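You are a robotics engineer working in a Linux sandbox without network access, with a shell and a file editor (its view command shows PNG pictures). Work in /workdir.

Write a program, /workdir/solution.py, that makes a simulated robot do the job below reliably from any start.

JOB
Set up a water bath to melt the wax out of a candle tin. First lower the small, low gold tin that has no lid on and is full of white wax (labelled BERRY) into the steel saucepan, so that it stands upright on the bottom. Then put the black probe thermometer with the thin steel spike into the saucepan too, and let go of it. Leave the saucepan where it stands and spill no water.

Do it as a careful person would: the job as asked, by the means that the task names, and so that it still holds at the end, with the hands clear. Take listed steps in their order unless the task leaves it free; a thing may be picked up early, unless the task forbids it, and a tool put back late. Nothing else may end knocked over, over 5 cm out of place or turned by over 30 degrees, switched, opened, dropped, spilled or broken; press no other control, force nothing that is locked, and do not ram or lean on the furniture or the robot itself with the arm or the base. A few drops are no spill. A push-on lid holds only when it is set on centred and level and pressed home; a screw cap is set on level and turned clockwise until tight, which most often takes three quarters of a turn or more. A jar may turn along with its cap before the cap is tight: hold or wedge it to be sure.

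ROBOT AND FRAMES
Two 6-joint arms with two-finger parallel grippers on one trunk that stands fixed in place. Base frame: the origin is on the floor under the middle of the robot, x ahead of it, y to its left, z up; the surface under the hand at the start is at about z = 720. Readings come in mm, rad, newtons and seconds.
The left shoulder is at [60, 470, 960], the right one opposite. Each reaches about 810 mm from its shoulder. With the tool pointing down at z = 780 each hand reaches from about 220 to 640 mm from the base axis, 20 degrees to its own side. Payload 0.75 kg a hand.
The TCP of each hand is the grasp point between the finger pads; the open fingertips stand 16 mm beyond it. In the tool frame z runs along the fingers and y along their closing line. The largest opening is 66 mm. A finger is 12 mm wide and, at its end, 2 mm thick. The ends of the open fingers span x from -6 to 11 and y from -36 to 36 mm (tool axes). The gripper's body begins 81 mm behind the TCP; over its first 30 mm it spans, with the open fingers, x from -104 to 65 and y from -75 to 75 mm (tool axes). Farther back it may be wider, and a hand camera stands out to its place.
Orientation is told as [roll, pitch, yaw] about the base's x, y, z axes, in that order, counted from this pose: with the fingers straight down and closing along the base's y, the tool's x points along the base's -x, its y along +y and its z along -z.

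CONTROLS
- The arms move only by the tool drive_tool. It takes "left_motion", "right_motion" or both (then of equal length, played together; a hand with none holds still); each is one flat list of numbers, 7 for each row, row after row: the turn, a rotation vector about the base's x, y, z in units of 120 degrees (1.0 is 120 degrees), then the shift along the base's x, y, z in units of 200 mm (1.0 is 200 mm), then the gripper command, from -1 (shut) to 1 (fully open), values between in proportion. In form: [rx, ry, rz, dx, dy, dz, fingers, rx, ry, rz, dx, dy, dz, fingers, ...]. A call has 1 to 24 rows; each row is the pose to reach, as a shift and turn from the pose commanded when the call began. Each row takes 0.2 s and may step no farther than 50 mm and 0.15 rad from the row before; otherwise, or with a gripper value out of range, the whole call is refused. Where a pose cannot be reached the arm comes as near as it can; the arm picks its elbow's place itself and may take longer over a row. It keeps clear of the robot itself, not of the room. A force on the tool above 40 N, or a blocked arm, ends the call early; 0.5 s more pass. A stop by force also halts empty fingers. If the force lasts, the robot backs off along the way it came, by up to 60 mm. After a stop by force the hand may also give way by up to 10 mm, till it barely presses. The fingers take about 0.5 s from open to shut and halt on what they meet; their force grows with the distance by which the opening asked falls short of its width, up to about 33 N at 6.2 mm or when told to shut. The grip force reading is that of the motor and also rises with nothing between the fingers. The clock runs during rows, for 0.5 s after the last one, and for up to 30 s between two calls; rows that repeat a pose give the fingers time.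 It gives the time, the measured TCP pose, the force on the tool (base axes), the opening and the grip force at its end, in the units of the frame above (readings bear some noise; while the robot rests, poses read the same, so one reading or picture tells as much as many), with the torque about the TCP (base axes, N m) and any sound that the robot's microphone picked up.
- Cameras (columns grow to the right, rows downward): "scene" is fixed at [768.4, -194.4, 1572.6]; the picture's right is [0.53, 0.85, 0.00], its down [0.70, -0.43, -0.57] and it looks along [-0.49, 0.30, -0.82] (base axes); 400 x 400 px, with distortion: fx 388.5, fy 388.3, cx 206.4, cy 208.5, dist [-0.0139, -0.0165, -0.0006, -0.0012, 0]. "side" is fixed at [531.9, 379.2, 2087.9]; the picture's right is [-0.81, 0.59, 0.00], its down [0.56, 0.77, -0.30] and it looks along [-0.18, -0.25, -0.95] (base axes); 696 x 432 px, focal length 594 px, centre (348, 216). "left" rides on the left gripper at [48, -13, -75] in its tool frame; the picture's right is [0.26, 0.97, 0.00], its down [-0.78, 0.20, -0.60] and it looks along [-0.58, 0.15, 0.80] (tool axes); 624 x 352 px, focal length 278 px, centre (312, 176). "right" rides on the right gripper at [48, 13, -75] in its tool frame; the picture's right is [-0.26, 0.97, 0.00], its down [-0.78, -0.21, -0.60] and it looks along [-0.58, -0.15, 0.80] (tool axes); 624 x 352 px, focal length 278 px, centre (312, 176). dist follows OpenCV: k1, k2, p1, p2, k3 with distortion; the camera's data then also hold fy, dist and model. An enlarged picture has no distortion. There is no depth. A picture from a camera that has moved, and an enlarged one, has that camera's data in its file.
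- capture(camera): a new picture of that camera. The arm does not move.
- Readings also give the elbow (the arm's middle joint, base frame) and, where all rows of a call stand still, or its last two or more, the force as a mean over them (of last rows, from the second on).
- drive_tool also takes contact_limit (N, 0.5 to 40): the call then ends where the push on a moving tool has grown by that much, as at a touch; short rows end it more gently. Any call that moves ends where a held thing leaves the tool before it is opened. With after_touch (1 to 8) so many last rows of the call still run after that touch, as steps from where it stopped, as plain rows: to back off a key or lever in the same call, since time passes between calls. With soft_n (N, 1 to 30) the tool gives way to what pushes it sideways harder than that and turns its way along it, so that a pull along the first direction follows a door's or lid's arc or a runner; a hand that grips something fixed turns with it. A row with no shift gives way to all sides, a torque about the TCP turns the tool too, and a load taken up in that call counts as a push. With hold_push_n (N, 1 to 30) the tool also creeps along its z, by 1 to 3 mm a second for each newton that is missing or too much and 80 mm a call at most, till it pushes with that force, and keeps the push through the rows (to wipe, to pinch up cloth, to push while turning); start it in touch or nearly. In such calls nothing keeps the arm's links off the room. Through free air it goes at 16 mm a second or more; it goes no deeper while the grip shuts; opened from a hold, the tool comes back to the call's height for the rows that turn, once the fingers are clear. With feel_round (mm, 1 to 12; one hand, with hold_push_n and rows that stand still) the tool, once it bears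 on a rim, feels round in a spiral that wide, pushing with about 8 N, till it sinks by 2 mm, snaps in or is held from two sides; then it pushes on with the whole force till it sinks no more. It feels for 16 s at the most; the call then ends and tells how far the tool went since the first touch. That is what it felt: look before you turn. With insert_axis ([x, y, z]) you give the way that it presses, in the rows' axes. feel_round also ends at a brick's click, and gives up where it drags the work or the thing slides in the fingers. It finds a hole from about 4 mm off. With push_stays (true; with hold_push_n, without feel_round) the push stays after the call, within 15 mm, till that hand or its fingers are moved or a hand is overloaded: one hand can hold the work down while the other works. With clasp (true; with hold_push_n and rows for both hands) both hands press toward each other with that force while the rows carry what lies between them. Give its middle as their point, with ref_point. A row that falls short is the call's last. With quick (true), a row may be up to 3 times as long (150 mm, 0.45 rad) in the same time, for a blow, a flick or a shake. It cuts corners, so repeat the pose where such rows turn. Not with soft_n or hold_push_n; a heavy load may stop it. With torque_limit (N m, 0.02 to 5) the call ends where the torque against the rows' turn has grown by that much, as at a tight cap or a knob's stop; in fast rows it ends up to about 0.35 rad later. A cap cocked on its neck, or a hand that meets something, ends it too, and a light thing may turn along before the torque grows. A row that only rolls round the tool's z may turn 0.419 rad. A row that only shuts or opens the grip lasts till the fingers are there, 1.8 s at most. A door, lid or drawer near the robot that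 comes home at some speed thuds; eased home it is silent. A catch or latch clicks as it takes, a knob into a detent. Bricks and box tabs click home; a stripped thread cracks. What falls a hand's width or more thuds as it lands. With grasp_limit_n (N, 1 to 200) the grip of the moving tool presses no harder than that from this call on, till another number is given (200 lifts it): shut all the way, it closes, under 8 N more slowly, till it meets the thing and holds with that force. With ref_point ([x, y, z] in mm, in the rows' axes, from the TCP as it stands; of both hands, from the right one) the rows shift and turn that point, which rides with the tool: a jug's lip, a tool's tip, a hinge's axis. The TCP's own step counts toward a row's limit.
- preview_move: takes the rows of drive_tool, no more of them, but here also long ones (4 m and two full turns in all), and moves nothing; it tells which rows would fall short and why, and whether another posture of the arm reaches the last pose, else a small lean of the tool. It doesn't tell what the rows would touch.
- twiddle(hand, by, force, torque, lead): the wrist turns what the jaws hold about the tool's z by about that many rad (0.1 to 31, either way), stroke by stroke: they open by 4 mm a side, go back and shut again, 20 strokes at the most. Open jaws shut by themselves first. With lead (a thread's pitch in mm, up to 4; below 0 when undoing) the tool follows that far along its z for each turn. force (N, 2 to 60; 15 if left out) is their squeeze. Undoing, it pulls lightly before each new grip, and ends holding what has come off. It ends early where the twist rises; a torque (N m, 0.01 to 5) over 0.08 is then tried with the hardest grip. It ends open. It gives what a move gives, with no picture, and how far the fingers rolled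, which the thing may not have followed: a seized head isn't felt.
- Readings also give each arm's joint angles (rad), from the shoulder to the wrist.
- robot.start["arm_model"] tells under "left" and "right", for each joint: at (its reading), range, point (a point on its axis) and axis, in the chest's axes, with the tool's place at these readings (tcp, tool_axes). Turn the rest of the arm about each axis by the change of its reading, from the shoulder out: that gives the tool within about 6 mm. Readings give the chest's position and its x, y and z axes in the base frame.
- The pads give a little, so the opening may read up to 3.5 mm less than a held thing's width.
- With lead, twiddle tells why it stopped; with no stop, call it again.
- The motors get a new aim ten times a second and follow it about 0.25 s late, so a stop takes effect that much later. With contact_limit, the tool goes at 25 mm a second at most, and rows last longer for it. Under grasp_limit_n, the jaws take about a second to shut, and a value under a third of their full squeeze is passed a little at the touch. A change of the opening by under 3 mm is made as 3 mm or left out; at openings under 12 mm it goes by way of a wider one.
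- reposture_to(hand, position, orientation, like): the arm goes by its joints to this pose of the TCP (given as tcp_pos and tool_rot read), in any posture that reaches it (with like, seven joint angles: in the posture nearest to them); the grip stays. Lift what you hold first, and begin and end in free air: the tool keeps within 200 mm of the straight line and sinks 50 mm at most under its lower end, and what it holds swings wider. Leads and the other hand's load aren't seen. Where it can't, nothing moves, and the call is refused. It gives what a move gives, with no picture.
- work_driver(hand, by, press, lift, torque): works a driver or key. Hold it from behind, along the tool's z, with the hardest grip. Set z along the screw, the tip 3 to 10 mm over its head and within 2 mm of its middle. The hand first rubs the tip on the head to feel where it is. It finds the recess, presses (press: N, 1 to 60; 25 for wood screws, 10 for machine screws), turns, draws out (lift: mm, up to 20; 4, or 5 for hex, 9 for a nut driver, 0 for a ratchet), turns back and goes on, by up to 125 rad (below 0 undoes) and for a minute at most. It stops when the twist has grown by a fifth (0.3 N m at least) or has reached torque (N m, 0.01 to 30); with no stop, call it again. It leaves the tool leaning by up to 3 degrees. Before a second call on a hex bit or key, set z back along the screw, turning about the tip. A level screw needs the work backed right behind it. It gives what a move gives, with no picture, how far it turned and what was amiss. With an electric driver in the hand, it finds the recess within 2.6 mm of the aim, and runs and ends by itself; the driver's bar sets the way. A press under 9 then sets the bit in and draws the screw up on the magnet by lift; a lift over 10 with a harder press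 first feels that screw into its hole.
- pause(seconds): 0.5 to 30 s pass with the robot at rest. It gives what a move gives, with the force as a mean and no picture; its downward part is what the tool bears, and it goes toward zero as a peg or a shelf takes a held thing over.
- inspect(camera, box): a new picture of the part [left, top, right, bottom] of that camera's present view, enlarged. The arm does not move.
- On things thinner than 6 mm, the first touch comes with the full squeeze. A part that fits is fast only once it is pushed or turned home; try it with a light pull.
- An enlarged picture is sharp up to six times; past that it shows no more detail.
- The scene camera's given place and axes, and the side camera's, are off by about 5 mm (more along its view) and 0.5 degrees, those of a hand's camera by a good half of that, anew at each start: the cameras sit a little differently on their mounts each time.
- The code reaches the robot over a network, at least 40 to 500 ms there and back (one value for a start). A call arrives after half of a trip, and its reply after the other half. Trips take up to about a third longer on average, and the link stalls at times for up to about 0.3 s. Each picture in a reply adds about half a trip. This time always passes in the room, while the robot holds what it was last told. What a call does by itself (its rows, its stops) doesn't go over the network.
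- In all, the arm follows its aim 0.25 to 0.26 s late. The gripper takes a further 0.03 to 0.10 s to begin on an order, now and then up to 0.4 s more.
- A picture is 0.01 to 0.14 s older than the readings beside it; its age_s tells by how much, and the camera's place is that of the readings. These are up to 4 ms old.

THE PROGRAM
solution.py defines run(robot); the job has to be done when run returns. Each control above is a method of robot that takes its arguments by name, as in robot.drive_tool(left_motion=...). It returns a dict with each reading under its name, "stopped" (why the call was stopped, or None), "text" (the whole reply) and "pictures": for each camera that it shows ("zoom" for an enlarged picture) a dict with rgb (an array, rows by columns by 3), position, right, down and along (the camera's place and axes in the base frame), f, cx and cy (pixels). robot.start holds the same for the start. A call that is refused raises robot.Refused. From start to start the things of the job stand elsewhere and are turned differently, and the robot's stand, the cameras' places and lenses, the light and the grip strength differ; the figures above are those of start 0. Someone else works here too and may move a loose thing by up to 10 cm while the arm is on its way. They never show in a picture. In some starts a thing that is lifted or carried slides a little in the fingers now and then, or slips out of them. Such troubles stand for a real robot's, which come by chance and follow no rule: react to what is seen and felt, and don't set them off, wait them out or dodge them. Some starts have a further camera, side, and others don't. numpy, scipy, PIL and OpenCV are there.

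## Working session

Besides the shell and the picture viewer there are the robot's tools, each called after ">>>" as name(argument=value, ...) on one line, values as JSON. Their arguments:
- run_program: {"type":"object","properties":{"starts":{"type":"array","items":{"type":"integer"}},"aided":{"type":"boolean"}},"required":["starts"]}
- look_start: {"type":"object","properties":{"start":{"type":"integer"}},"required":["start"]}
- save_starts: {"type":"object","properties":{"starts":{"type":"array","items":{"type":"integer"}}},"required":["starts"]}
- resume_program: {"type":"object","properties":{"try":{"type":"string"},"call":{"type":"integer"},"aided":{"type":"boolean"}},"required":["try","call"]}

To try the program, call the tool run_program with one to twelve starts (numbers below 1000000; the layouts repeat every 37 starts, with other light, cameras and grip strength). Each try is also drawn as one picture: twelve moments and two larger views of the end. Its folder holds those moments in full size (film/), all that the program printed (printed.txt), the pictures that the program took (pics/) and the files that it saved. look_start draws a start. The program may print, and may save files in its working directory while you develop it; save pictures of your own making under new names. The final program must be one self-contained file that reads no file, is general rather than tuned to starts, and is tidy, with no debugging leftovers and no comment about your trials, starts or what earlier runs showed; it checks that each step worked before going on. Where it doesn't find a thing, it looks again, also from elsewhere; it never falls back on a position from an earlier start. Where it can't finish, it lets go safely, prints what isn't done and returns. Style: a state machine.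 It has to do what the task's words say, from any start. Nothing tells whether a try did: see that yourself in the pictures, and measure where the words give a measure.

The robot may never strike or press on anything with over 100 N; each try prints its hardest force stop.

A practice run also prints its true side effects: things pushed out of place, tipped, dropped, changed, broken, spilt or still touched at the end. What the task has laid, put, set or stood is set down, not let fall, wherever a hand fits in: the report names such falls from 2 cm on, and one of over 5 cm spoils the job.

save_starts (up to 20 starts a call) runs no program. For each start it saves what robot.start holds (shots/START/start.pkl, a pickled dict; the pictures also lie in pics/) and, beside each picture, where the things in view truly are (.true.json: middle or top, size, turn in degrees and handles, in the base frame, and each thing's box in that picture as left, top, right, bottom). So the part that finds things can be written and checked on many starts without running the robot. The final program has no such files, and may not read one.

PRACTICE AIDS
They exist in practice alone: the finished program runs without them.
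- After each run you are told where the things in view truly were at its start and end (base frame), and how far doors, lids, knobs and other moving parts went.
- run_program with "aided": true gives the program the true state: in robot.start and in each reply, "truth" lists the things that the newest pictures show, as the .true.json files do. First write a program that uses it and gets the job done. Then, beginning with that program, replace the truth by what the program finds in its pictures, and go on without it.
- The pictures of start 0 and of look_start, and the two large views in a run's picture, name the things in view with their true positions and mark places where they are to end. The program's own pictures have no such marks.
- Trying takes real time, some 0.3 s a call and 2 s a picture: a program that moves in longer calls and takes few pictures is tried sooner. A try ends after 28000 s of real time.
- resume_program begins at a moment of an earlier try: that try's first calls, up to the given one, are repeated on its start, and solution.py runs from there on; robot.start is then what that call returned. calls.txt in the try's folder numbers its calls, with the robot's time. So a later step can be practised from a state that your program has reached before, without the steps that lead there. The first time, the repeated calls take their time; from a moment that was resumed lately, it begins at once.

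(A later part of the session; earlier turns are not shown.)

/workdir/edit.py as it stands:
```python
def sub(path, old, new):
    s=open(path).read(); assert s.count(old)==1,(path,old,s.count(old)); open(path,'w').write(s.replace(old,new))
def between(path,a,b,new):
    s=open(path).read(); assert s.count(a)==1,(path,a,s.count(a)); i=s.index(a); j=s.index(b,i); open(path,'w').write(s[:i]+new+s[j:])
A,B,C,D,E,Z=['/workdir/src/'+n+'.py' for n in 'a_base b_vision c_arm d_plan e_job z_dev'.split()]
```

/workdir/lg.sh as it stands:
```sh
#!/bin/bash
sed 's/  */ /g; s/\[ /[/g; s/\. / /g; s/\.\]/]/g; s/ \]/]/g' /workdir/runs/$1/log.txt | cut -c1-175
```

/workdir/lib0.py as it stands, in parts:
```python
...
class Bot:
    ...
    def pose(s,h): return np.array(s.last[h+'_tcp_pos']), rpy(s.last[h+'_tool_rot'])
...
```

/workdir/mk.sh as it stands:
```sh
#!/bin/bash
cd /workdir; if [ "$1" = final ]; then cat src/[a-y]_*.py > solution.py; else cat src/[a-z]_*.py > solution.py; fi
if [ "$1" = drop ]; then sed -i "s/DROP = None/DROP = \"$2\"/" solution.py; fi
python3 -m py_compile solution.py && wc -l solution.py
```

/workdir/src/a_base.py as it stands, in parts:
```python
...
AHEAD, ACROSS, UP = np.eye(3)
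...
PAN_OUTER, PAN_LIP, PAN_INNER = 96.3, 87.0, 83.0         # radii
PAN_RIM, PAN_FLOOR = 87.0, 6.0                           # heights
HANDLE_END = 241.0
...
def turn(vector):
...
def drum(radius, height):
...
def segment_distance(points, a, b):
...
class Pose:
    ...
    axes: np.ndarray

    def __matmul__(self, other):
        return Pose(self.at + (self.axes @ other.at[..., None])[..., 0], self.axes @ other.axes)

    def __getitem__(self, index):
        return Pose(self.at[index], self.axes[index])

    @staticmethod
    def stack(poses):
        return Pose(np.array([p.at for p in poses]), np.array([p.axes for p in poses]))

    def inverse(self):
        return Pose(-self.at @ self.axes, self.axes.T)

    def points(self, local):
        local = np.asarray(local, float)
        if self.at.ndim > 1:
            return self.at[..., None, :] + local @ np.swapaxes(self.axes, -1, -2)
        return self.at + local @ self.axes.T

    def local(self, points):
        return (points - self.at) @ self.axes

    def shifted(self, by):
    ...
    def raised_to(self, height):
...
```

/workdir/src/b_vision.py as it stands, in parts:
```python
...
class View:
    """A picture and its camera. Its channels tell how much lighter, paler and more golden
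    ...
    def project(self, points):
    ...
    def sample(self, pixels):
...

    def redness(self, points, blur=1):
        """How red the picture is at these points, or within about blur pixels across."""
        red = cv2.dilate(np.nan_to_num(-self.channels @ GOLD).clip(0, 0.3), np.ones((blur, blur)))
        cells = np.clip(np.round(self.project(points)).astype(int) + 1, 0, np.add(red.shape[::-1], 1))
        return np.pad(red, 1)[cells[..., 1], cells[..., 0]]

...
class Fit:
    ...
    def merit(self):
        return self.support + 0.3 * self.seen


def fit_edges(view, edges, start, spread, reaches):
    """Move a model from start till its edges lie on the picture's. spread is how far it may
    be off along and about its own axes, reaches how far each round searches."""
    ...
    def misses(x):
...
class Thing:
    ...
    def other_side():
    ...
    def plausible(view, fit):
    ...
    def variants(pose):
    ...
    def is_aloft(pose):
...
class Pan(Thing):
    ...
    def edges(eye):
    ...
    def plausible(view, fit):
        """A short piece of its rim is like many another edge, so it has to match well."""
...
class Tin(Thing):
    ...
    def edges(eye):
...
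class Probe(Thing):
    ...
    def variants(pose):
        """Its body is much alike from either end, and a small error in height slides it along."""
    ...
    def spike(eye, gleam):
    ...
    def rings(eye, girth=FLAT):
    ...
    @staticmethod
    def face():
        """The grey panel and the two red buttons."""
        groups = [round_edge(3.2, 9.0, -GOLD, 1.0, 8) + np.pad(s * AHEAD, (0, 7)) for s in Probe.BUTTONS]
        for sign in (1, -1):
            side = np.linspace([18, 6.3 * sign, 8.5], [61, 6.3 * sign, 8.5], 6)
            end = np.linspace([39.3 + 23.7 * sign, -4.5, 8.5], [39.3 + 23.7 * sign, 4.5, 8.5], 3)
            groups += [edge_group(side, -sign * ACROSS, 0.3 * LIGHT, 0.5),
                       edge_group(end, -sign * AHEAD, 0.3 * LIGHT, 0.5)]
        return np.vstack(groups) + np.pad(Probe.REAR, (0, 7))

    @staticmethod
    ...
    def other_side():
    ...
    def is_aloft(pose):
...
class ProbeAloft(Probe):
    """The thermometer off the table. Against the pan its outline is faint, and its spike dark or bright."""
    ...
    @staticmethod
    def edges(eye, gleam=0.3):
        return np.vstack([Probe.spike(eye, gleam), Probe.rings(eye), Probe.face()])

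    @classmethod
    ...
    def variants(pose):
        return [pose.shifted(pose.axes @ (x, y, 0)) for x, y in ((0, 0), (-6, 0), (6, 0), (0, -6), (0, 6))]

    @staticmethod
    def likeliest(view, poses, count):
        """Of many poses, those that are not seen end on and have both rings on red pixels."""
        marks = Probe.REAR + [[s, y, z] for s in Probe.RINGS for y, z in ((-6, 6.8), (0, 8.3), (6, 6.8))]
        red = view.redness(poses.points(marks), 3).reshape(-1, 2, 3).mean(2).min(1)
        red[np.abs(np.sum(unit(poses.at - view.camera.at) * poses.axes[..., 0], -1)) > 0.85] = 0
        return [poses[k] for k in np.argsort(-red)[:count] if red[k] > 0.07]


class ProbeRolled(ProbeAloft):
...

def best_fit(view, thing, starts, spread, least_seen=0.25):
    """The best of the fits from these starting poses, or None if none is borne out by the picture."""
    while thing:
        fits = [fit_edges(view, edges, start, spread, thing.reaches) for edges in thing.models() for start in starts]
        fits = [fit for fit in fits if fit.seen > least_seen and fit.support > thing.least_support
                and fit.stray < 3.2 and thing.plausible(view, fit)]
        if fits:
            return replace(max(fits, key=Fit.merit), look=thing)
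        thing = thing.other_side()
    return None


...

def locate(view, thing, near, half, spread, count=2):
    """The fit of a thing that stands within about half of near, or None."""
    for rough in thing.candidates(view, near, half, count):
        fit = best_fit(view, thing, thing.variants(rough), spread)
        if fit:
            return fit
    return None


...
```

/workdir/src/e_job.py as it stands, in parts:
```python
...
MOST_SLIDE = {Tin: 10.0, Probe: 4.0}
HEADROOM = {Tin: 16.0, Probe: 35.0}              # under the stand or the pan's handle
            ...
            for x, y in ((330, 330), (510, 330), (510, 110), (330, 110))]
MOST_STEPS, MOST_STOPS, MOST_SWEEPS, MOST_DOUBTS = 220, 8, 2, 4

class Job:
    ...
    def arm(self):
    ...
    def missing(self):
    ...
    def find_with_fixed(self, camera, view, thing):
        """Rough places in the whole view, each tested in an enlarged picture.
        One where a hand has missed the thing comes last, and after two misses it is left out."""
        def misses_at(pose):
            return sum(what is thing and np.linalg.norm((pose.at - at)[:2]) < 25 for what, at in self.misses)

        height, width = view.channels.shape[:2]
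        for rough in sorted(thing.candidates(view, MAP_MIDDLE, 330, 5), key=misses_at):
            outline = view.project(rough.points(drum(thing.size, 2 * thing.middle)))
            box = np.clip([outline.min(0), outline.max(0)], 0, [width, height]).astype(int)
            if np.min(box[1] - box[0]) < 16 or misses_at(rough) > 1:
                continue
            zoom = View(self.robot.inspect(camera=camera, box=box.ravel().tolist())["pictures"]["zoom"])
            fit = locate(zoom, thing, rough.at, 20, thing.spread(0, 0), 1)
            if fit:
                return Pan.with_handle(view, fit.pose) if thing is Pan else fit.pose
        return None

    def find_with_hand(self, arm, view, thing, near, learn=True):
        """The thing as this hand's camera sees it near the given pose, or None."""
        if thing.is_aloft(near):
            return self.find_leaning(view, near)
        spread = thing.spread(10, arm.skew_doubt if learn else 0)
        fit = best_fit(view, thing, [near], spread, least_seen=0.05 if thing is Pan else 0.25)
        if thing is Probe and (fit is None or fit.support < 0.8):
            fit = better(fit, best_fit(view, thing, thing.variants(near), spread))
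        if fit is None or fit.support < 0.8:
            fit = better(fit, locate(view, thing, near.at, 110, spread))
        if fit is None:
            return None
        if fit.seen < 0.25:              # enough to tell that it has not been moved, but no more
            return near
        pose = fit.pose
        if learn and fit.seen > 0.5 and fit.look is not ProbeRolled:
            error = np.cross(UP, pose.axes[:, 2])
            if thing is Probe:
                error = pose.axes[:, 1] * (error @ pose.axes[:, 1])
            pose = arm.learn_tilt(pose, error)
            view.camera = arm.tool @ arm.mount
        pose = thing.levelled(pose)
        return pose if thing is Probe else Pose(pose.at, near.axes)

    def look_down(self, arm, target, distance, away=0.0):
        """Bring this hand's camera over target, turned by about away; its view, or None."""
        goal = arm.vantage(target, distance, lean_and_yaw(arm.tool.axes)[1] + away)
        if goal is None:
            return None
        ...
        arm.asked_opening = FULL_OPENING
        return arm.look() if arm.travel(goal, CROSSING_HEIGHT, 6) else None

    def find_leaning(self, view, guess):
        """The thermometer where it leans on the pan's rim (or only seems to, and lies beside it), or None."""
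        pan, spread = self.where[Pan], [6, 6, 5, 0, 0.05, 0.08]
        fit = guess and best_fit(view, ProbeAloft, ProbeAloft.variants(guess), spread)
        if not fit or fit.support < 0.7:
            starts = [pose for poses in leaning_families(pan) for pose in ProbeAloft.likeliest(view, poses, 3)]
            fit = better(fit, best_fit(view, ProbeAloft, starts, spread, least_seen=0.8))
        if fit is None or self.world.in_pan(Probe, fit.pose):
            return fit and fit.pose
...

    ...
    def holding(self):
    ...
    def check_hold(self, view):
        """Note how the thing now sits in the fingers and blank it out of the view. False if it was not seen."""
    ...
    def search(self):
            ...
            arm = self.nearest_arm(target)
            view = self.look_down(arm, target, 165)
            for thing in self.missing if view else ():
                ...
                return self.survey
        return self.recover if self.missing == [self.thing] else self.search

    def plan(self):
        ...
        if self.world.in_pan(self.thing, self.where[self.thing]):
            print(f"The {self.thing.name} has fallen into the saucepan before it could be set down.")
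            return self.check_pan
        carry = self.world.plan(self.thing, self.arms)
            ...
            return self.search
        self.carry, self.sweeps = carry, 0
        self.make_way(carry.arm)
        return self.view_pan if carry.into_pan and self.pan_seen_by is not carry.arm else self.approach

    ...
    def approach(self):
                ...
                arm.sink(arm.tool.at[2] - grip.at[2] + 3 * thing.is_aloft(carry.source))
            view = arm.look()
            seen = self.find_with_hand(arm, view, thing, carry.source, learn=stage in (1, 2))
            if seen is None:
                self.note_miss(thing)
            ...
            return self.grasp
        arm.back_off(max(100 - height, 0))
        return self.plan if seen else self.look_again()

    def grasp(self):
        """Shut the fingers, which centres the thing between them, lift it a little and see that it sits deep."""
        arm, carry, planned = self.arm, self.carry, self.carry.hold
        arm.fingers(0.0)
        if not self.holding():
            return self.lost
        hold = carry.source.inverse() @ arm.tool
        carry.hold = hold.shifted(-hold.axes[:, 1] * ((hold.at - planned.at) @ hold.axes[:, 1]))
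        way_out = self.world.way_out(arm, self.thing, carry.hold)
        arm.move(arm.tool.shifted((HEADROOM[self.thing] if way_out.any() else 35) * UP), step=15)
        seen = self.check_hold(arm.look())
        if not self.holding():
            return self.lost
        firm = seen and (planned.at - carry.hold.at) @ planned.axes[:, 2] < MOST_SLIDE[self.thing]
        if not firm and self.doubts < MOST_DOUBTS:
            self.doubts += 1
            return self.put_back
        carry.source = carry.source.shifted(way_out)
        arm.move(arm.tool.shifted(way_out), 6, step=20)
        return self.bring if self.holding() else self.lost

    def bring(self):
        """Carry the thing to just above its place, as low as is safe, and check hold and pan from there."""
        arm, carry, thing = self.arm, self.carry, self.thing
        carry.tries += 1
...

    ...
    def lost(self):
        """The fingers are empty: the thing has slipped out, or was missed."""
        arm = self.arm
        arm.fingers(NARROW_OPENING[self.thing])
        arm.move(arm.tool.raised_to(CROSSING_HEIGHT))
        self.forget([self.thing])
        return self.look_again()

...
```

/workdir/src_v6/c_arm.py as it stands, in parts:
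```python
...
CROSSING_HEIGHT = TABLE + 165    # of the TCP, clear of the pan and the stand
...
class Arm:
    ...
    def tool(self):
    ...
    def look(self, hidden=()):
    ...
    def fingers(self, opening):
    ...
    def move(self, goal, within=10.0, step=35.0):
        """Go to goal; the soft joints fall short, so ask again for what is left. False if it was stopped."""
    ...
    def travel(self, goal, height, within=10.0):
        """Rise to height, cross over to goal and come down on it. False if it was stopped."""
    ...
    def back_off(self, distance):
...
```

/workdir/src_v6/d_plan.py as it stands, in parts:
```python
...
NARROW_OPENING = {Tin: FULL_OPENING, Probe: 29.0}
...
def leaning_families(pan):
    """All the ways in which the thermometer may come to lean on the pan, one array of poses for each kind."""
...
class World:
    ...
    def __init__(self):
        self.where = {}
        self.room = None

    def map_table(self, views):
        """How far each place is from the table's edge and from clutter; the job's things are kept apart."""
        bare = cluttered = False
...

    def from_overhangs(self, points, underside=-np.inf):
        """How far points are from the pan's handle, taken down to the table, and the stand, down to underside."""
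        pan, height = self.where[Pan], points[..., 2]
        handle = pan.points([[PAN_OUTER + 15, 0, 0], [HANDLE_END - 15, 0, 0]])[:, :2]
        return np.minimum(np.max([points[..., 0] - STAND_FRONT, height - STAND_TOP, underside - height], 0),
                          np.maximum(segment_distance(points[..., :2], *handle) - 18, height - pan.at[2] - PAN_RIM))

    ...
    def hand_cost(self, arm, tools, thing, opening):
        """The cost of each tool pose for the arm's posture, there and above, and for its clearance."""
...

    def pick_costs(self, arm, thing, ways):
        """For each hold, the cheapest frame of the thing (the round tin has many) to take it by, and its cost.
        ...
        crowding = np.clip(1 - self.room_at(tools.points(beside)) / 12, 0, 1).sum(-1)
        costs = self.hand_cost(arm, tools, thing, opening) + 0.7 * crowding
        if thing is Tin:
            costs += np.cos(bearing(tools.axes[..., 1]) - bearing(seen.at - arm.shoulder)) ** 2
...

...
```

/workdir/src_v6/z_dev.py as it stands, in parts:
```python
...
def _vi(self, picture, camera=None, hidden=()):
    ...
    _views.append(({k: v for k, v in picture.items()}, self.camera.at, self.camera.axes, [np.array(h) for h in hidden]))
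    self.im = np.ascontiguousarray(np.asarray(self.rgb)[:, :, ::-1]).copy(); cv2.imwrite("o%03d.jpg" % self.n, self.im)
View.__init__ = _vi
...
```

View /workdir/v/m1.png

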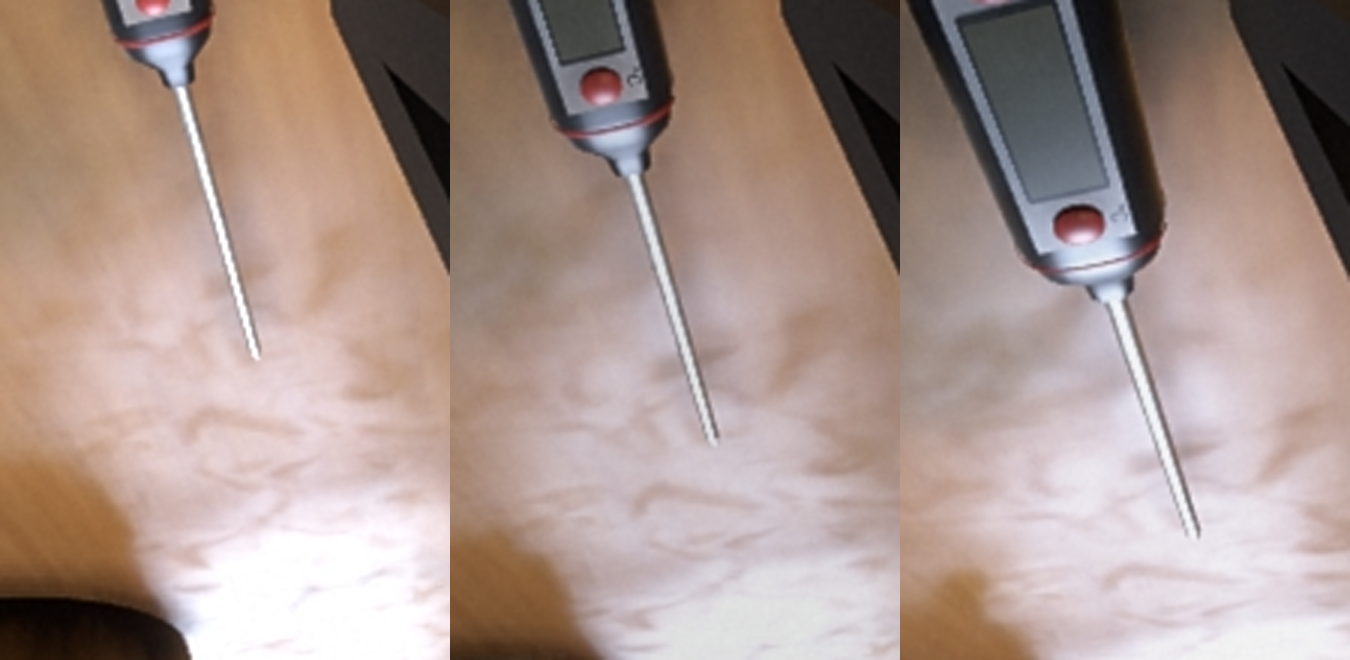

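```bash
cd /workdir && cp -r src src_v7 && cat > e20.py <<'EOF'
from edit import *
# ---- vision
sub(B,'''    def redness(self, points, blur=1):''','''    def share_in_view(self, points):
        return np.isfinite(self.sample(self.project(points)[None])).mean()

    def redness(self, points, blur=1):''')
sub(B,'''    @staticmethod
    def solids(spare):
        handle = product((PAN_OUTER - 10, HANDLE_END + spare), (-17 - spare, 17 + spare), (65, PAN_RIM + 5))
        return [drum(PAN_OUTER + spare, PAN_RIM), list(handle)]
''','''    @staticmethod
    def solids(spare):
        return [drum(PAN_OUTER + spare, PAN_RIM), Pan.handle(spare)]

    @staticmethod
    def handle(spare):
        return list(product((PAN_OUTER - 10, HANDLE_END + spare), (-17 - spare, 17 + spare), (65, PAN_RIM + 5)))
''')
sub(B,'''    def face():
''','''    def face(roll=0.0):
''')
sub(B,'''        return np.vstack(groups) + np.pad(Probe.REAR, (0, 7))
''','''        edges = np.vstack(groups)
        edges[:, :6] = edges[:, :6] @ np.kron(np.eye(2), turn(roll * AHEAD).T)
        return edges + np.pad(Probe.REAR, (0, 7))
''')
sub(B,'''    def edges(eye, gleam=0.3):
        return np.vstack([Probe.spike(eye, gleam), Probe.rings(eye), Probe.face()])
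''','''    def edges(eye, gleam=0.3, roll=0.0):
        return np.vstack([Probe.spike(eye, gleam), Probe.rings(eye), Probe.face(roll)])
''')
sub(B,'''        return [pose.shifted(pose.axes @ (x, y, 0)) for x, y in ((0, 0), (-6, 0), (6, 0), (0, -6), (0, 6))]

''','''        return [pose.shifted(pose.axes @ (x, y, 0)) for x, y in ((0, 0), (-6, 0), (6, 0), (0, -6), (0, 6))]


class ProbeLeaning(ProbeAloft):
    """The thermometer on the pan's rim, where it may roll part of the way over."""

    @classmethod
    def models(cls):
        return [partial(edges, roll=roll) for edges in super().models() for roll in np.linspace(-0.9, 0.9, 5)]

''')
between(B,'def best_fit(','def locate(','''def best_fit(view, thing, starts, spread, least_seen=0.25, slack=0.0):
    """The best of the fits from these starting poses, or None if none is borne out by the picture.
    With slack, a weaker match will do: for a thing that was there a moment ago."""
    while thing:
        fits = [fit_edges(view, edges, start, spread, thing.reaches) for edges in thing.models() for start in starts]
        fits = [fit for fit in fits if fit.seen > least_seen and fit.support > thing.least_support - slack
                and fit.stray < 3.2 and thing.plausible(view, fit)]
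        if fits:
            return replace(max(fits, key=Fit.merit), look=thing)
        thing = thing.other_side()
    return None


def better(fit, rival):
    """The fit, unless its rival is clearly better, and not just for having less in view. Either may be None."""
    if fit is None or rival is None:
        return fit or rival
    return rival if rival.merit() > fit.merit() + 0.08 and rival.found() > fit.found() else fit


''')
sub(B,'''        return self.support + 0.3 * self.seen
''','''        return self.support + 0.3 * self.seen

    def found(self):
        return self.support * self.seen
''')
# ---- plan
sub(D,'''        self.room = None

''','''        self.room = None
        self.setbacks = []               # arms, and grips at which they did not get a thing

''')
sub(D,'''    def from_overhangs(self, points, underside=-np.inf):''','''    def handle_solids(self):
        """The pan's handle, to blank it out of a view of what lies under it."""
        return [self.where[Pan].points(Pan.handle(3.0))] if Pan in self.where else []

    def handle_line(self):
        return self.where[Pan].points([[PAN_OUTER + 15, 0, 75], [HANDLE_END - 15, 0, 82]])

    def from_overhangs(self, points, underside=-np.inf):''')
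sub(D,'''        pan, height = self.where[Pan], points[..., 2]
        handle = pan.points([[PAN_OUTER + 15, 0, 0], [HANDLE_END - 15, 0, 0]])[:, :2]
''','''        pan, height, handle = self.where[Pan], points[..., 2], self.handle_line()[:, :2]
''')
sub(D,'''    def pick_costs(self, arm, thing, ways):''','''    def blindness(self, arm, tools, target):
        """From 0 to 1, how much the pan's handle hides target from a hand that comes down to these poses."""
        sight = np.linspace(tools.points([arm.mount.at, arm.mount.at - [0, 0, 65]]), target, 16)
        return np.clip((40 - segment_distance(sight, *self.handle_line()).min(0)) / 25, 0, 1).mean(-1)

    def count_setbacks(self, arm, tools):
        """For each tool pose, how often this arm has failed with much the same one."""
        return sum((np.linalg.norm(tools.at - grip.at, axis=-1) < 30) & (np.sum(tools.axes * grip.axes, (-2, -1)) > 2.7)
                   for who, grip in self.setbacks if who is arm)

    def pick_costs(self, arm, thing, ways):''')
sub(D,'''        costs = self.hand_cost(arm, tools, thing, opening) + 0.7 * crowding
''','''        costs = (self.hand_cost(arm, tools, thing, opening) + 0.7 * crowding + 0.5 * self.count_setbacks(arm, tools) ** 2
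                 + 5 * self.blindness(arm, tools, seen.at + thing.middle * UP))
''')
# ---- job
sub(E,'MOST_STEPS, MOST_STOPS, MOST_SWEEPS, MOST_DOUBTS = 220, 8, 2, 4','MOST_STEPS, MOST_STOPS, MOST_SWEEPS, MOST_DOUBTS = 180, 8, 3, 4')
sub(E,'''            zoom = View(self.robot.inspect(camera=camera, box=box.ravel().tolist())["pictures"]["zoom"])
''','''            reply = self.robot.inspect(camera=camera, box=box.ravel().tolist())
            zoom = View(reply["pictures"]["zoom"], hidden=self.world.handle_solids())
''')
between(E,'    def find_with_hand(','        if thing is Probe and (fit is None','''    def find_with_hand(self, arm, view, thing, near, learn=True, following=False):
        """The thing as this hand's camera sees it near the given pose, or None.
        One that the camera is following is taken to be still there while it is hidden."""
        if thing.is_aloft(near):
            return self.find_leaning(view, near)
        if following and view.share_in_view(near.points(thing.edges(near.local(view.camera.at))[:, :3])) < 0.3:
            return near
        spread = thing.spread(10, arm.skew_doubt if learn else 0)
        fit = best_fit(view, thing, [near], spread, 0.05 if thing is Pan or following else 0.25, 0.16 * following)
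''')
sub(E,'        if learn and fit.seen > 0.5 and fit.look is not ProbeRolled:\n','        if learn and fit.seen > 0.5 and fit.support > thing.least_support and fit.look is not ProbeRolled:\n')
sub(E,'''        fit = guess and best_fit(view, ProbeAloft, ProbeAloft.variants(guess), spread)
''','''        fit = guess and best_fit(view, ProbeLeaning, ProbeLeaning.variants(guess), spread, slack=0.06)
''')
sub(E,'''            starts = [pose for poses in leaning_families(pan) for pose in ProbeAloft.likeliest(view, poses, 3)]
            fit = better(fit, best_fit(view, ProbeAloft, starts, spread, least_seen=0.8))
''','''            starts = [pose for poses in leaning_families(pan) for pose in ProbeLeaning.likeliest(view, poses, 3)]
            fit = better(fit, best_fit(view, ProbeLeaning, starts, spread, least_seen=0.8))
''')
sub(E,'''        return arm.look() if arm.travel(goal, CROSSING_HEIGHT, 6) else None
''','''        return arm.look(hidden) if arm.travel(goal, CROSSING_HEIGHT, 6) else None
''')
sub(E,'def look_down(self, arm, target, distance, away=0.0):','def look_down(self, arm, target, distance, away=0.0, hidden=()):')
sub(E,'view = self.look_down(arm, target, 165)','view = self.look_down(arm, target, 165, hidden=self.world.handle_solids())')
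sub(E,'''        return self.recover if self.missing == [self.thing] else self.search
''','''        self.misses.clear()
        return self.recover if self.missing == [self.thing] else self.survey
''')
sub(E,'''            print(f"The {self.thing.name} has fallen into the saucepan before it could be set down.")
''','')
sub(E,'        self.carry, self.sweeps = carry, 0\n','        self.carry = carry\n')
sub(E,'''            view = arm.look()
            seen = self.find_with_hand(arm, view, thing, carry.source, learn=stage in (1, 2))
''','''            view = arm.look(self.world.handle_solids())
            seen = self.find_with_hand(arm, view, thing, carry.source, learn=stage in (1, 2), following=stage > 0)
''')
sub(E,'''        arm.back_off(max(100 - height, 0))
''','''        self.world.setbacks.append((arm, grip))
        arm.back_off(max(100 - height, 0))
''')
between(E,'''        arm, carry, planned = self.arm, self.carry, self.carry.hold''','''    def bring(''','''        arm, carry, planned = self.arm, self.carry, self.carry.hold
        arm.fingers(0.0)
        if not self.holding():
            self.world.setbacks.append((arm, arm.tool))
            return self.lost
        self.sweeps = 0
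        hold = carry.source.inverse() @ arm.tool
        carry.hold = hold.shifted(-hold.axes[:, 1] * ((hold.at - planned.at) @ hold.axes[:, 1]))
        way_out = self.world.way_out(arm, self.thing, carry.hold)
        arm.move(arm.tool.shifted((HEADROOM[self.thing] if way_out.any() else 35) * UP), step=15)
        arm.move(arm.tool.shifted(way_out), 6, step=20)
        carry.source = carry.source.shifted(way_out)
        seen = self.check_hold(arm.look())
        if not self.holding():
            return self.lost
        firm = seen and (planned.at - carry.hold.at) @ planned.axes[:, 2] < MOST_SLIDE[self.thing]
        if firm or self.doubts >= MOST_DOUBTS:
            return self.bring
        self.doubts += 1
        return self.put_back

''')
sub(E,'''        arm = self.arm
        arm.fingers(NARROW_OPENING[self.thing])
        arm.move(arm.tool.raised_to(CROSSING_HEIGHT))
''','''        arm = self.arm
        print(f"The {self.thing.name} is not in the fingers; looking for it again.")
        arm.fingers(NARROW_OPENING[self.thing])
        arm.move(arm.tool.raised_to(CROSSING_HEIGHT))
''')
EOF
python3 e20.py && ./mk.sh && awk 'length>120' src/[a-y]_*.py
```

```text
1631 solution.py
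        costs = (self.hand_cost(arm, tools, thing, opening) + 0.7 * crowding + 0.5 * self.count_setbacks(arm, tools) ** 2
```

```bash
cd /workdir && cat > e21.py <<'EOF'
from edit import *
sub(D,'''        costs = (self.hand_cost(arm, tools, thing, opening) + 0.7 * crowding + 0.5 * self.count_setbacks(arm, tools) ** 2
                 + 5 * self.blindness(arm, tools, seen.at + thing.middle * UP))
''','''        costs = self.hand_cost(arm, tools, thing, opening) + 0.7 * crowding
        costs += 5 * self.blindness(arm, tools, seen.at + thing.middle * UP) + self.count_setbacks(arm, tools) ** 2 / 2
''')
sub(E,"[self.thing] else self.survey","[self.thing] else self.search")
sub(Z,'.copy(); cv2.imwrite("o%03d.jpg" % self.n, self.im)','.copy(); self.im[np.isnan(self.channels[..., 0]), 0] = 130; cv2.imwrite("o%03d.jpg" % self.n, self.im)')
EOF
python3 e21.py && ./mk.sh && awk 'length>120' src/[a-y]_*.py
```

```text
1631 solution.py
```

>>> resume_program(try="025_start73", call=57)

```text
start 73: the program ran to its end; ended at 199 s after 128 calls; force stops 0; side effects: none; picture: runs/027_start73/film.png
truly, at the start (base frame, mm): candle tin middle [463.0, -42.0, 738.0], turned 6.0 degrees; saucepan top [380.0, 291.0, 726.0], turned -94.0 degrees; probe thermometer middle [278.0, -94.0, 728.0], turned 105.0 degrees; saucepan middle [375.0, 219.0, 763.0], turned -94.0 degrees; crumpled tissue middle [555.0, 24.0, 729.0], its own corners [[528.0, 60.0, 726.0], [534.0, -3.0, 720.0], [582.0, -6.0, 720.0], [576.0, 49.0, 721.0]], 61% lying open; tin lid middle [350.0, -300.0, 726.0], turned -90.0 degrees; lighter middle [644.0, 68.0, 726.0], turned -60.0 degrees; scale power button middle [657.0, -133.0, 744.0], slid to -0.0 (shut 0.0, open 1.0);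 scale tare button middle [659.0, -150.0, 744.0], slid to -0.0 (shut 0.0, open 1.0); scale light button middle [662.0, -167.0, 744.0], slid to -0.0 (shut 0.0, open 1.0); wooden stick middle [734.0, -47.0, 765.0], turned -108.0 degrees; wooden stick middle [736.0, 28.0, 765.0], turned -148.0 degrees
truly, at the end (base frame, mm): candle tin middle [373.0, 269.0, 744.0], turned 96.0 degrees; saucepan top [380.0, 291.0, 726.0], turned -95.0 degrees; probe thermometer middle [376.0, 302.0, 773.0], turned -18.0 degrees; saucepan middle [373.0, 219.0, 763.0], turned -95.0 degrees; thermometer power button middle [316.0, 320.0, 818.0], slid to -0.0 (shut 0.0, open 1.0); thermometer hold button middle [348.0, 310.0, 800.0], slid to -0.0 (shut 0.0, open 1.0); tin lid middle [350.0, -300.0, 726.0], turned -90.0 degrees; spoon middle [540.0, -485.0, 729.0], turned 6.0 degrees; fresh tissue middle [529.0, -600.0, 721.0], its own corners [[480.0, -545.0, 721.0], [470.0, -644.0, 720.0], [573.0, -655.0, 720.0], [582.0, -556.0, 720.0]], 100% lying open
truly, parts that move: scale power button slides from 0 (shut) to 1 (open) mm: -0 at the start, -0 to -0 on the way, -0 at the end; scale tare button slides from 0 (shut) to 1 (open) mm: -0 at the start, -0 to -0 on the way, -0 at the end; scale light button slides from 0 (shut) to 1 (open) mm: -0 at the start, -0 to -0 on the way, -0 at the end; notebook cover turns from 0 (shut) to 178 (open) degrees: -0 at the start, -0 to -0 on the way, -0 at the end; gas knob turns from 0 (shut) to -120 (open) degrees: -0 at the start, -0 to -0 on the way, -0 at the end; thermometer hold button slides from 0 (shut) to 1 (open) mm: -0 at the start, -0 to -0 on the way, -0 at the end; thermometer power button slides from 0 (shut) to 1 (open) mm: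 -0 at the start, -0 to -0 on the way, -0 at the end
resumed ['left', 'right', 'scene', 'side']
Done: the tin stands in the saucepan and the thermometer leans in it.
t199 surveys 1 approaches 3 grasps 3
```

>>> resume_program(try="025_start67", call=172)

```text
start 67: the program ran to its end; ended at 371 s after 140 calls; force stops 0; side effects: none; picture: runs/028_start67/film.png
truly, at the start (base frame, mm): candle tin middle [428.0, -106.0, 738.0], turned 74.0 degrees; saucepan top [341.0, 191.0, 726.0], turned 2.0 degrees; probe thermometer middle [502.0, -118.0, 728.0], turned 85.0 degrees; saucepan middle [413.0, 193.0, 763.0], turned 2.0 degrees; tin lid middle [350.0, -300.0, 726.0], turned -90.0 degrees; crumpled tissue middle [555.0, 24.0, 729.0], its own corners [[528.0, 60.0, 726.0], [534.0, -3.0, 720.0], [582.0, -6.0, 720.0], [576.0, 49.0, 721.0]], 61% lying open; scale power button middle [657.0, -133.0, 744.0], slid to -0.0 (shut 0.0, open 1.0); scale tare button middle [659.0, -150.0, 744.0], slid to -0.0 (shut 0.0, open 1.0); scale light button middle [662.0, -167.0, 744.0], slid to -0.0 (shut 0.0, open 1.0)
truly, at the end (base frame, mm): candle tin middle [347.0, 174.0, 744.0], turned -3.0 degrees; saucepan top [341.0, 191.0, 726.0], turned 2.0 degrees; probe thermometer middle [328.0, 208.0, 774.0], turned 14.0 degrees; saucepan middle [413.0, 193.0, 763.0], turned 2.0 degrees; thermometer power button middle [269.0, 189.0, 819.0], slid to -0.0 (shut 0.0, open 1.0); tin lid middle [350.0, -300.0, 726.0], turned -90.0 degrees; fresh tissue middle [529.0, -600.0, 721.0], its own corners [[480.0, -545.0, 721.0], [470.0, -644.0, 720.0], [573.0, -655.0, 720.0], [582.0, -556.0, 720.0]], 100% lying open; spoon middle [540.0,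 -485.0, 729.0], turned 6.0 degrees; notebook cover middle [588.0, -340.0, 726.0], turned to -0.0 degrees (shut 0.0, open 178.0); notebook middle [588.0, -340.0, 723.0], turned -76.0 degrees
truly, parts that move: scale power button slides from 0 (shut) to 1 (open) mm: -0 at the start, -0 to -0 on the way, -0 at the end; scale tare button slides from 0 (shut) to 1 (open) mm: -0 at the start, -0 to -0 on the way, -0 at the end; scale light button slides from 0 (shut) to 1 (open) mm: -0 at the start, -0 to -0 on the way, -0 at the end; notebook cover turns from 0 (shut) to 178 (open) degrees: -0 at the start, -0 to -0 on the way, -0 at the end; thermometer power button slides from 0 (shut) to 1 (open) mm: -0 at the start, -0 to -0 on the way, -0 at the end; thermometer hold button slides from 0 (shut) to 1 (open) mm: -0 at the start, -0 to -0 on the way, -0 at the end; gas knob turns from 0 (shut) to -120 (open) degrees: -0 at the start, -0 to -0 on the way, -0 at the end; lighter button slides from 0 (shut) to 4 (open) mm: -0 at the start, -0 to -0 on the way, -0 at the end
resumed ['left', 'right', 'scene', 'side']
Not done: not seen to be in the saucepan: candle tin, thermometer
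t360 surveys 5 approaches 0 grasps 0 search search search search search search search search
```

>>> run_program(starts=[71])

```text
start 71: the program ran to its end; ended at 174 s after 162 calls; force stops 0; side effects: none; picture: runs/029_start71/film.png
truly, at the start (base frame, mm): candle tin middle [412.0, -49.0, 738.0], turned 64.0 degrees; saucepan top [427.0, 283.0, 726.0], turned -162.0 degrees; probe thermometer middle [311.0, -65.0, 728.0], turned 97.0 degrees; saucepan middle [359.0, 261.0, 763.0], turned -162.0 degrees; tin lid middle [350.0, -250.0, 726.0], turned -90.0 degrees; crumpled tissue middle [555.0, 74.0, 729.0], its own corners [[528.0, 110.0, 726.0], [534.0, 47.0, 720.0], [582.0, 44.0, 720.0], [576.0, 99.0, 721.0]], 61% lying open
truly, at the end (base frame, mm): candle tin middle [424.0, 310.0, 744.0], turned -175.0 degrees; saucepan top [427.0, 283.0, 726.0], turned -162.0 degrees; probe thermometer middle [417.0, 276.0, 773.0], turned -20.0 degrees; saucepan middle [359.0, 261.0, 763.0], turned -162.0 degrees; thermometer power button middle [359.0, 298.0, 818.0], slid to -0.0 (shut 0.0, open 1.0); thermometer hold button middle [390.0, 287.0, 800.0], slid to -0.0 (shut 0.0, open 1.0); tin lid middle [350.0, -250.0, 726.0], turned -90.0 degrees; fresh tissue middle [529.0, -550.0, 721.0], its own corners [[481.0, -495.0, 721.0], [470.0, -594.0, 720.0], [573.0, -605.0, 720.0], [582.0, -505.0, 720.0]], 100% lying open; spoon middle [540.0, -435.0, 729.0], turned 6.0 degrees
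truly, parts that move: thermometer hold button slides from 0 (shut) to 1 (open) mm: -0 at the start, -0 to -0 on the way, -0 at the end; thermometer power button slides from 0 (shut) to 1 (open) mm: -0 at the start, -0 to -0 on the way, -0 at the end; scale power button slides from 0 (shut) to 1 (open) mm: -0 at the start, -0 to -0 on the way, -0 at the end; scale tare button slides from 0 (shut) to 1 (open) mm: -0 at the start, -0 to -0 on the way, -0 at the end; scale light button slides from 0 (shut) to 1 (open) mm: -0 at the start, -0 to -0 on the way, -0 at the end; notebook cover turns from 0 (shut) to 178 (open) degrees: -0 at the start, -0 to -0 on the way, -0 at the end; gas knob turns from 0 (shut) to -120 (open) degrees: -0 at the start, -0 to -0 on the way, -0 at the end
Done: the tin stands in the saucepan and the thermometer leans in it.
t174 surveys 1 approaches 5 grasps 4
```

```bash
cd /workdir && python3 - <<'EOF'
from edit import *
sub(E,"return self.recover if self.missing == [self.thing] else self.search","return self.recover if self.missing[0] is self.thing else self.search")
EOF
./mk.sh; ./lg.sh 027_start73 | sed -n 1,62p | cut -c1-165
```

```text
1631 solution.py
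== survey t60
 fit o004 sauce ok sup 0.55 seen 1.00 [382.2 295.9 720] d [1.2 -1.1 0] n [0 0] yaw 0
 fit o005 candl ok sup 0.88 seen 0.69 [390.1 74.1 720] d [0.1 0.6 0] n [0 0] yaw 0
 fit o006 therm ok sup 0.78 seen 1.00 [290.8 -143.3 720] d [-5.2 0.7 0] n [0 0] yaw 105
== plan t60
== view_pan t60 left candle tin cost 6.3 src [390.1 74.1 720] hold [2 0.8 26] [-4 -5 -0.2] place [370.2 275.1 726] -90 skew [0 0 0]
 l t65 cmd [0 0 40.9] [0 0 0] got [-1 0.1 38.5] [0.3 0.1 0] at [328.8 -3.9 882.6] F [0 2 -8] op 66.0 
 l t68 cmd [119.4 299.9 44.4] [2.8 2 15] got [123.9 291 62.1] [1.1 1.5 14.9] at [452.7 287.1 944.7] F [17 -7 -1] op 66.0 
 l t69 cmd [-4.5 8.9 -17.7] [1.6 0.7 0] got [-7.4 9.9 -17.4] [1.3 0.8 0.1] at [445.3 297 927.3] F [18 -8 0] op 66.0 
 fit o008 sauce ok sup 0.80 seen 0.82 [376.9 279.1 724.8] d [-5.3 -16.7 4.8] n [0.1 2.7] yaw -94
 fit o008 sauce ok sup 0.77 seen 0.82 [376.7 279.4 724.8] d [3.5 4.5 4.8] n [0.2 2.5] yaw -0
== plan t69 left candle tin cost 6.3 src [390.1 74.1 720] hold [2 0.8 26] [-4 -5 -0.2] place [370.2 275.1 726] -90 skew [2.5 1 0]
== approach t69 left candle tin cost 8.1 src [390.1 74.1 720] hold [0.9 0 26.1] [0 -10 0] place [377.3 270.8 730] -90 skew [2.5 1 0]
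 l t72 cmd [-13.8 -234 -42.3] [-1 10.7 -15.4] got [-15.3 -227.9 -35.4] [-1.1 8.9 -14.5] at [430 69.1 891.9] F [-22 22 -4] op 66.0 
 l t73 cmd [1.5 -6.1 -41.8] [0.1 1.4 -0.6] got [1.9 -7 -41.8] [0.3 1.6 -0.2] at [431.9 62.1 850.1] F [-22 22 0] op 66.0 
 fit o009 candl ok sup 0.93 seen 1.00 [389.2 70 724.6] d [-0.9 -4.1 4.6] n [0 0] yaw 165
 l t75 cmd [-31.5 4.9 -28.4] [-0.2 -0.2 -0.2] got [-32.4 7.4 -47.2] [0.9 1.1 -0.2] at [399.5 69.5 802.9] F [22 -22 -5] op 66.0 
 l t76 cmd [0.9 -2.5 18.8] [-1.1 -1.4 0] got [0.4 -3.7 18.5] [-1.3 -1.3 -0.4] at [399.9 65.8 821.4] F [22 -22 -5] op 66.0 
 fit o010 candl ok sup 0.92 seen 1.00 [388 69.7 721.6] d [-1.2 -0.3 -3] n [1.5 0.8] yaw 165
 l t77 cmd [-3.4 3.7 -34.5] [-0.5 1.5 0.3] got [-2.4 0 -15.7] [-1.6 -0.1 -0] at [397.5 65.8 805.7] F [8 -9 3] op 66.0 
 l t78 cmd [-1 3.7 -18.8] [1.1 1.6 0.3] got [-1.5 3.5 -14.5] [0.6 1.2 0.6] at [396 69.3 791.2] F [-5 5 4] op 66.0 
 l t79 cmd [0.5 0.2 -4.3] [0.4 0.4 -0.2] got [-1.5 1.9 -6.7] [0.6 0.6 0.1] at [394.5 71.2 784.5] F [-18 19 2] op 66.0 
 fit o011 candl ok sup 0.90 seen 1.00 [389.9 70.6 720.8] d [-0.7 -0.4 -0.6] n [0.3 -0.5] yaw 165
 l t80 cmd [-1.6 -1.8 -16.9] [0.3 0 -0.2] got [0 0.6 -16] [0.3 0.2 0.1] at [394.5 71.8 768.5] F [-17 17 5] op 66.0 
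 l t81 cmd [-1.4 -2.5 0.1] [-0 -0.2 -0.3] got [-0.2 -2.9 -0.7] [-0.1 -0.1 -0.4] at [394.3 68.9 767.8] F [-18 20 4] op 66.0 
 fit o012 candl ok sup 0.92 seen 0.98 [390.2 69.8 721.2] d [-0.1 -0.3 0.4] n [0 0] yaw 165
 l t82 cmd [-4.5 1 -17.5] [0.1 -0 0.1] got [-0.5 -1.4 -12.7] [-0.4 -0.4 0.1] at [393.8 67.5 755.1] F [5 -5 4] op 66.0 
 l t83 cmd [-4 2.4 -4.8] [0.6 0.4 -0] got [-5.4 1.6 -6.7] [0.7 0.1 -0.4] at [388.4 69.1 748.4] F [-2 3 4] op 66.0 
 l t84 cmd [-0 -0 -1.5] [0 0 0] got [-0.7 0.8 -1.9] [0.2 0.2 -0] at [387.7 69.9 746.5] F [-1 2 5] op 66.0 
 fit o013 candl ok sup 0.93 seen 0.80 [389.6 70 720.7] d [-0.5 0.2 -0.5] n [0 0] yaw 165
== grasp t84 left candle tin cost 8.1 src [389.6 70 720.7] hold [0.9 0 26.1] [0 -10 0] place [377.3 270.8 730] -90 skew [4.1 0 0]
 l t85 cmd [0 0 0] [0 0 0] got [0 0 -0.2] [-0.1 -0 0] at [387.7 69.9 746.3] F [10 -11 8] op 56.8 
 l t86 cmd [0 0 16] [0 0 0] got [-2.9 2.7 0.8] [0.8 1 -0] at [384.8 72.6 747.1] F [10 -12 -6] op 56.8 
 l t88 cmd [2.9 -2.7 15.2] [-0.8 -1 0.1] got [-0.5 0.7 5.7] [0.3 0.1 0.2] at [384.3 73.3 752.8] F [11 -11 -10] op 56.8 
 l t88 cmd [3.4 -3.4 9.5] [-1.1 -1.1 -0.1] got [3.3 -3.4 9.4] [-0.9 -1.1 -0] at [387.6 69.9 762.2] F [11 -11 -9] op 56.8 
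 l t90 cmd [40 10 0] [-0.2 -0.2 0] got [41.5 3.5 21] [-1.7 -1.5 -0] at [429.1 73.4 783.2] F [-21 21 3] op 56.8 
 l t90 cmd [-1.5 6.5 -21] [1.7 1.5 -0.1] got [-0.9 6.6 -20.4] [1.6 1.6 -0.2] at [428.2 80 762.8] F [-20 19 4] op 56.8 
 fit o014 candl ok sup 0.94 seen 0.69 [430.8 79.5 737.9] d [0.9 0 0.6] n [-0.7 0.5] yaw 165
 fit o014 candl ok sup 0.94 seen 0.69 [430.7 79.5 737.8] d [0.8 0 7.6] n [-0.6 0.5] yaw 165
 fit o014 candl ok sup 0.66 seen 0.66 [435.5 79.1 740.4] d [5.5 -0.4 3.2] n [6.7 -0.1] yaw 165
== bring t90 left candle tin cost 8.1 src [429.6 80 720.7] hold [2.3 0.4 25] [-0.7 -10.8 -0.3] place [377.3 270.8 730] -90 skew [4.1 0 0]
 l t92 cmd [0 0 122.2] [0 0 0] got [-1.3 1.8 95.3] [1.6 1.8 -0.1] at [426.9 81.8 858.1] F [-2 2 -9] op 56.8 
 l t93 cmd [1.3 -1.8 26.9] [-1.6 -1.8 0.2] got [3.8 -3 26.8] [-1.1 -1.5 0.2] at [430.7 78.8 884.9] F [-2 3 -9] op 56.8 
 l t97 cmd [-53 189.7 0.1] [3.9 5.7 104.6] got [-50.6 186 19.6] [2.9 -3.6 104.1] at [380.1 264.8 904.5] F [15 -9 -2] op 56.8 
 l t98 cmd [-2.4 3.7 -47.5] [-4.4 -0 0.9] got [-2.7 5 -31.7] [-5 -1.7 1.3] at [377.4 269.8 872.8] F [3 -2 7] op 56.8 
 fit o015 candl ok sup 1.00 seen 0.68 [377.8 270.8 847.4] d [0.1 -1 -0.4] n [-0.1 0.6] yaw -89
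 fit o015 candl ok sup 0.94 seen 0.70 [377.5 270.8 847.4] d [-0.2 -1 6.6] n [-0.1 0.6] yaw -89
 fit o015 candl ok sup 0.81 seen 0.69 [377.1 273.5 848.6] d [-0.6 1.6 0.8] n [-1.8 6] yaw -90
 fit o015 sauce ok sup 1.00 seen 0.19 [381.7 296.3 724.2] d [4.4 7.5 0.1] n [0.5 -1.4] yaw -94
== set_down t98 left candle tin cost 8.1 src [429.6 80 720.7] hold [1.3 -0.4 25.4] [0.8 -10.8 -0.5] place [377.3 270.8 730] -90 skew [4.1 0 0]
 l t101 cmd [-0.5 -0.2 -107.4] [0.5 0.1 -0.6] got [0.6 -0.2 -108.6] [0.1 0 -0.7] at [378 269.6 764.2] F [4 -2 6] op 56.8 
 fit o016 candl ok sup 1.00 seen 0.67 [378.3 271.3 739.3] d [-0.1 0.6 0.5] n [-0 0] yaw -90
 fit o016 candl ok sup 0.87 seen 0.68 [378.2 271.1 739] d [-0.2 0.4 7.2] n [-1.6 1.3] yaw -90
 fit o016 candl ok sup 0.80 seen 0.68 [377.8 273.6 740.2] d [-0.7 2.9 1.4] n [-0.7 4.6] yaw -90
 l t102 cmd [-0 -0 -3] [0 0 0] got [-1 0.3 -4.3] [0.1 0.3 0.2] at [377 269.9 759.9] F [0 1 6] op 56.8 
 l t103 cmd [-0 -0 -3] [0 0 0] got [-0.4 0.1 -3] [0 0.1 -0] at [376.6 270 756.9] F [-2 1 7] op 56.8 
 l t104 cmd [-0 -0 -3] [0 0 0] got [0 0 -2.9] [-0.1 -0.1 0] at [376.6 270 754] F [-2 0 8] op 56.8 
 l t104 cmd [-0 -0 -3] [0 0 0] got [0.6 -0.6 -0.5] [-0.2 -0.1 0.2] at [377.2 269.4 753.5] F [-4 4 12] op 56.8 
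 l t105 cmd [0 0 2.6] [0 0 0] got [0 0 -0.1] [0 -0.1 -0.1] at [377.2 269.4 753.4] F [-3 2 8] op 56.8 
== release t105 left candle tin cost 8.1 src [429.6 80 720.7] hold [1.7 -0.3 24.9] [0.9 -11.3 -0.5] place [377.3 270.8 730] -90 skew [4.1 0 0]
 l t107 cmd [0 0 0] [0 0 0] got [-0.2 0.2 -0.3] [0.2 0.1 -0] at [377 269.6 753.1] F [-4 2 5] op 66.0 
 l t108 cmd [-0.9 13.6 68.7] [-0.1 -0.1 0] got [-3.3 13.4 55.8] [0.6 1.5 -0.1] at [373.7 283 808.9] F [12 -6 -8] op 66.0 
```

>>> resume_program(try="025_start67", call=172)

```text
start 67: the program ran to its end; ended at 367 s after 137 calls; force stops 0; side effects: none; picture: runs/030_start67/film.png
truly, at the start (base frame, mm): candle tin middle [428.0, -106.0, 738.0], turned 74.0 degrees; saucepan top [341.0, 191.0, 726.0], turned 2.0 degrees; probe thermometer middle [502.0, -118.0, 728.0], turned 85.0 degrees; saucepan middle [413.0, 193.0, 763.0], turned 2.0 degrees; tin lid middle [350.0, -300.0, 726.0], turned -90.0 degrees; crumpled tissue middle [555.0, 24.0, 729.0], its own corners [[528.0, 60.0, 726.0], [534.0, -3.0, 720.0], [582.0, -6.0, 720.0], [576.0, 49.0, 721.0]], 61% lying open; scale power button middle [657.0, -133.0, 744.0], slid to -0.0 (shut 0.0, open 1.0); scale tare button middle [659.0, -150.0, 744.0], slid to -0.0 (shut 0.0, open 1.0); scale light button middle [662.0, -167.0, 744.0], slid to -0.0 (shut 0.0, open 1.0)
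truly, at the end (base frame, mm): candle tin middle [347.0, 174.0, 744.0], turned -3.0 degrees; saucepan top [341.0, 191.0, 726.0], turned 2.0 degrees; probe thermometer middle [328.0, 208.0, 774.0], turned 14.0 degrees; saucepan middle [413.0, 193.0, 763.0], turned 2.0 degrees; tin lid middle [350.0, -300.0, 726.0], turned -90.0 degrees; fresh tissue middle [529.0, -600.0, 721.0], its own corners [[480.0, -545.0, 721.0], [470.0, -644.0, 720.0], [573.0, -655.0, 720.0], [582.0, -556.0, 720.0]], 100% lying open; spoon middle [540.0, -485.0, 729.0], turned 6.0 degrees; notebook cover middle [588.0, -340.0, 726.0], turned to -0.0 degrees (shut 0.0, open 178.0); notebook middle [588.0, -340.0, 723.0], turned -76.0 degrees
truly, parts that move: scale power button slides from 0 (shut) to 1 (open) mm: -0 at the start, -0 to -0 on the way, -0 at the end; scale tare button slides from 0 (shut) to 1 (open) mm: -0 at the start, -0 to -0 on the way, -0 at the end; scale light button slides from 0 (shut) to 1 (open) mm: -0 at the start, -0 to -0 on the way, -0 at the end; thermometer power button slides from 0 (shut) to 1 (open) mm: -0 at the start, -0 to -0 on the way, -0 at the end; thermometer hold button slides from 0 (shut) to 1 (open) mm: -0 at the start, -0 to -0 on the way, -0 at the end; notebook cover turns from 0 (shut) to 178 (open) degrees: -0 at the start, -0 to -0 on the way, -0 at the end; gas knob turns from 0 (shut) to -120 (open) degrees: -0 at the start, -0 to -0 on the way, -0 at the end; lighter button slides from 0 (shut) to 4 (open) mm: -0 at the start, -0 to -0 on the way, -0 at the end
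resumed ['left', 'right', 'scene', 'side']
Not done: not seen to be in the saucepan: candle tin, thermometer
t357 surveys 5 approaches 0 grasps 0 search search search search search search search search
```

```bash
cd /workdir && ./lg.sh 030_start67 | grep -E '==|sauce' | head -30 | cut -c1-150; python3 mont.py v/m1.png 3 0.8 runs/030_start67/o00[3-8].jpg; python3 mont.py v/m2.png 3 0.8 runs/027_start73/o009.jpg runs/027_start73/o01[0-4].jpg
```

```text
== survey t179
 fit o004 sauce ok sup 0.59 seen 1.00 [332.6 191.4 720] d [-0.4 2.4 0] n [0 0] yaw 0
== search t179
== survey t194
== search t194
== search t243
== survey t248
== search t248
== search t298
== survey t303
== search t303
== search t352
== survey t357
== search t357
== finish t357
```

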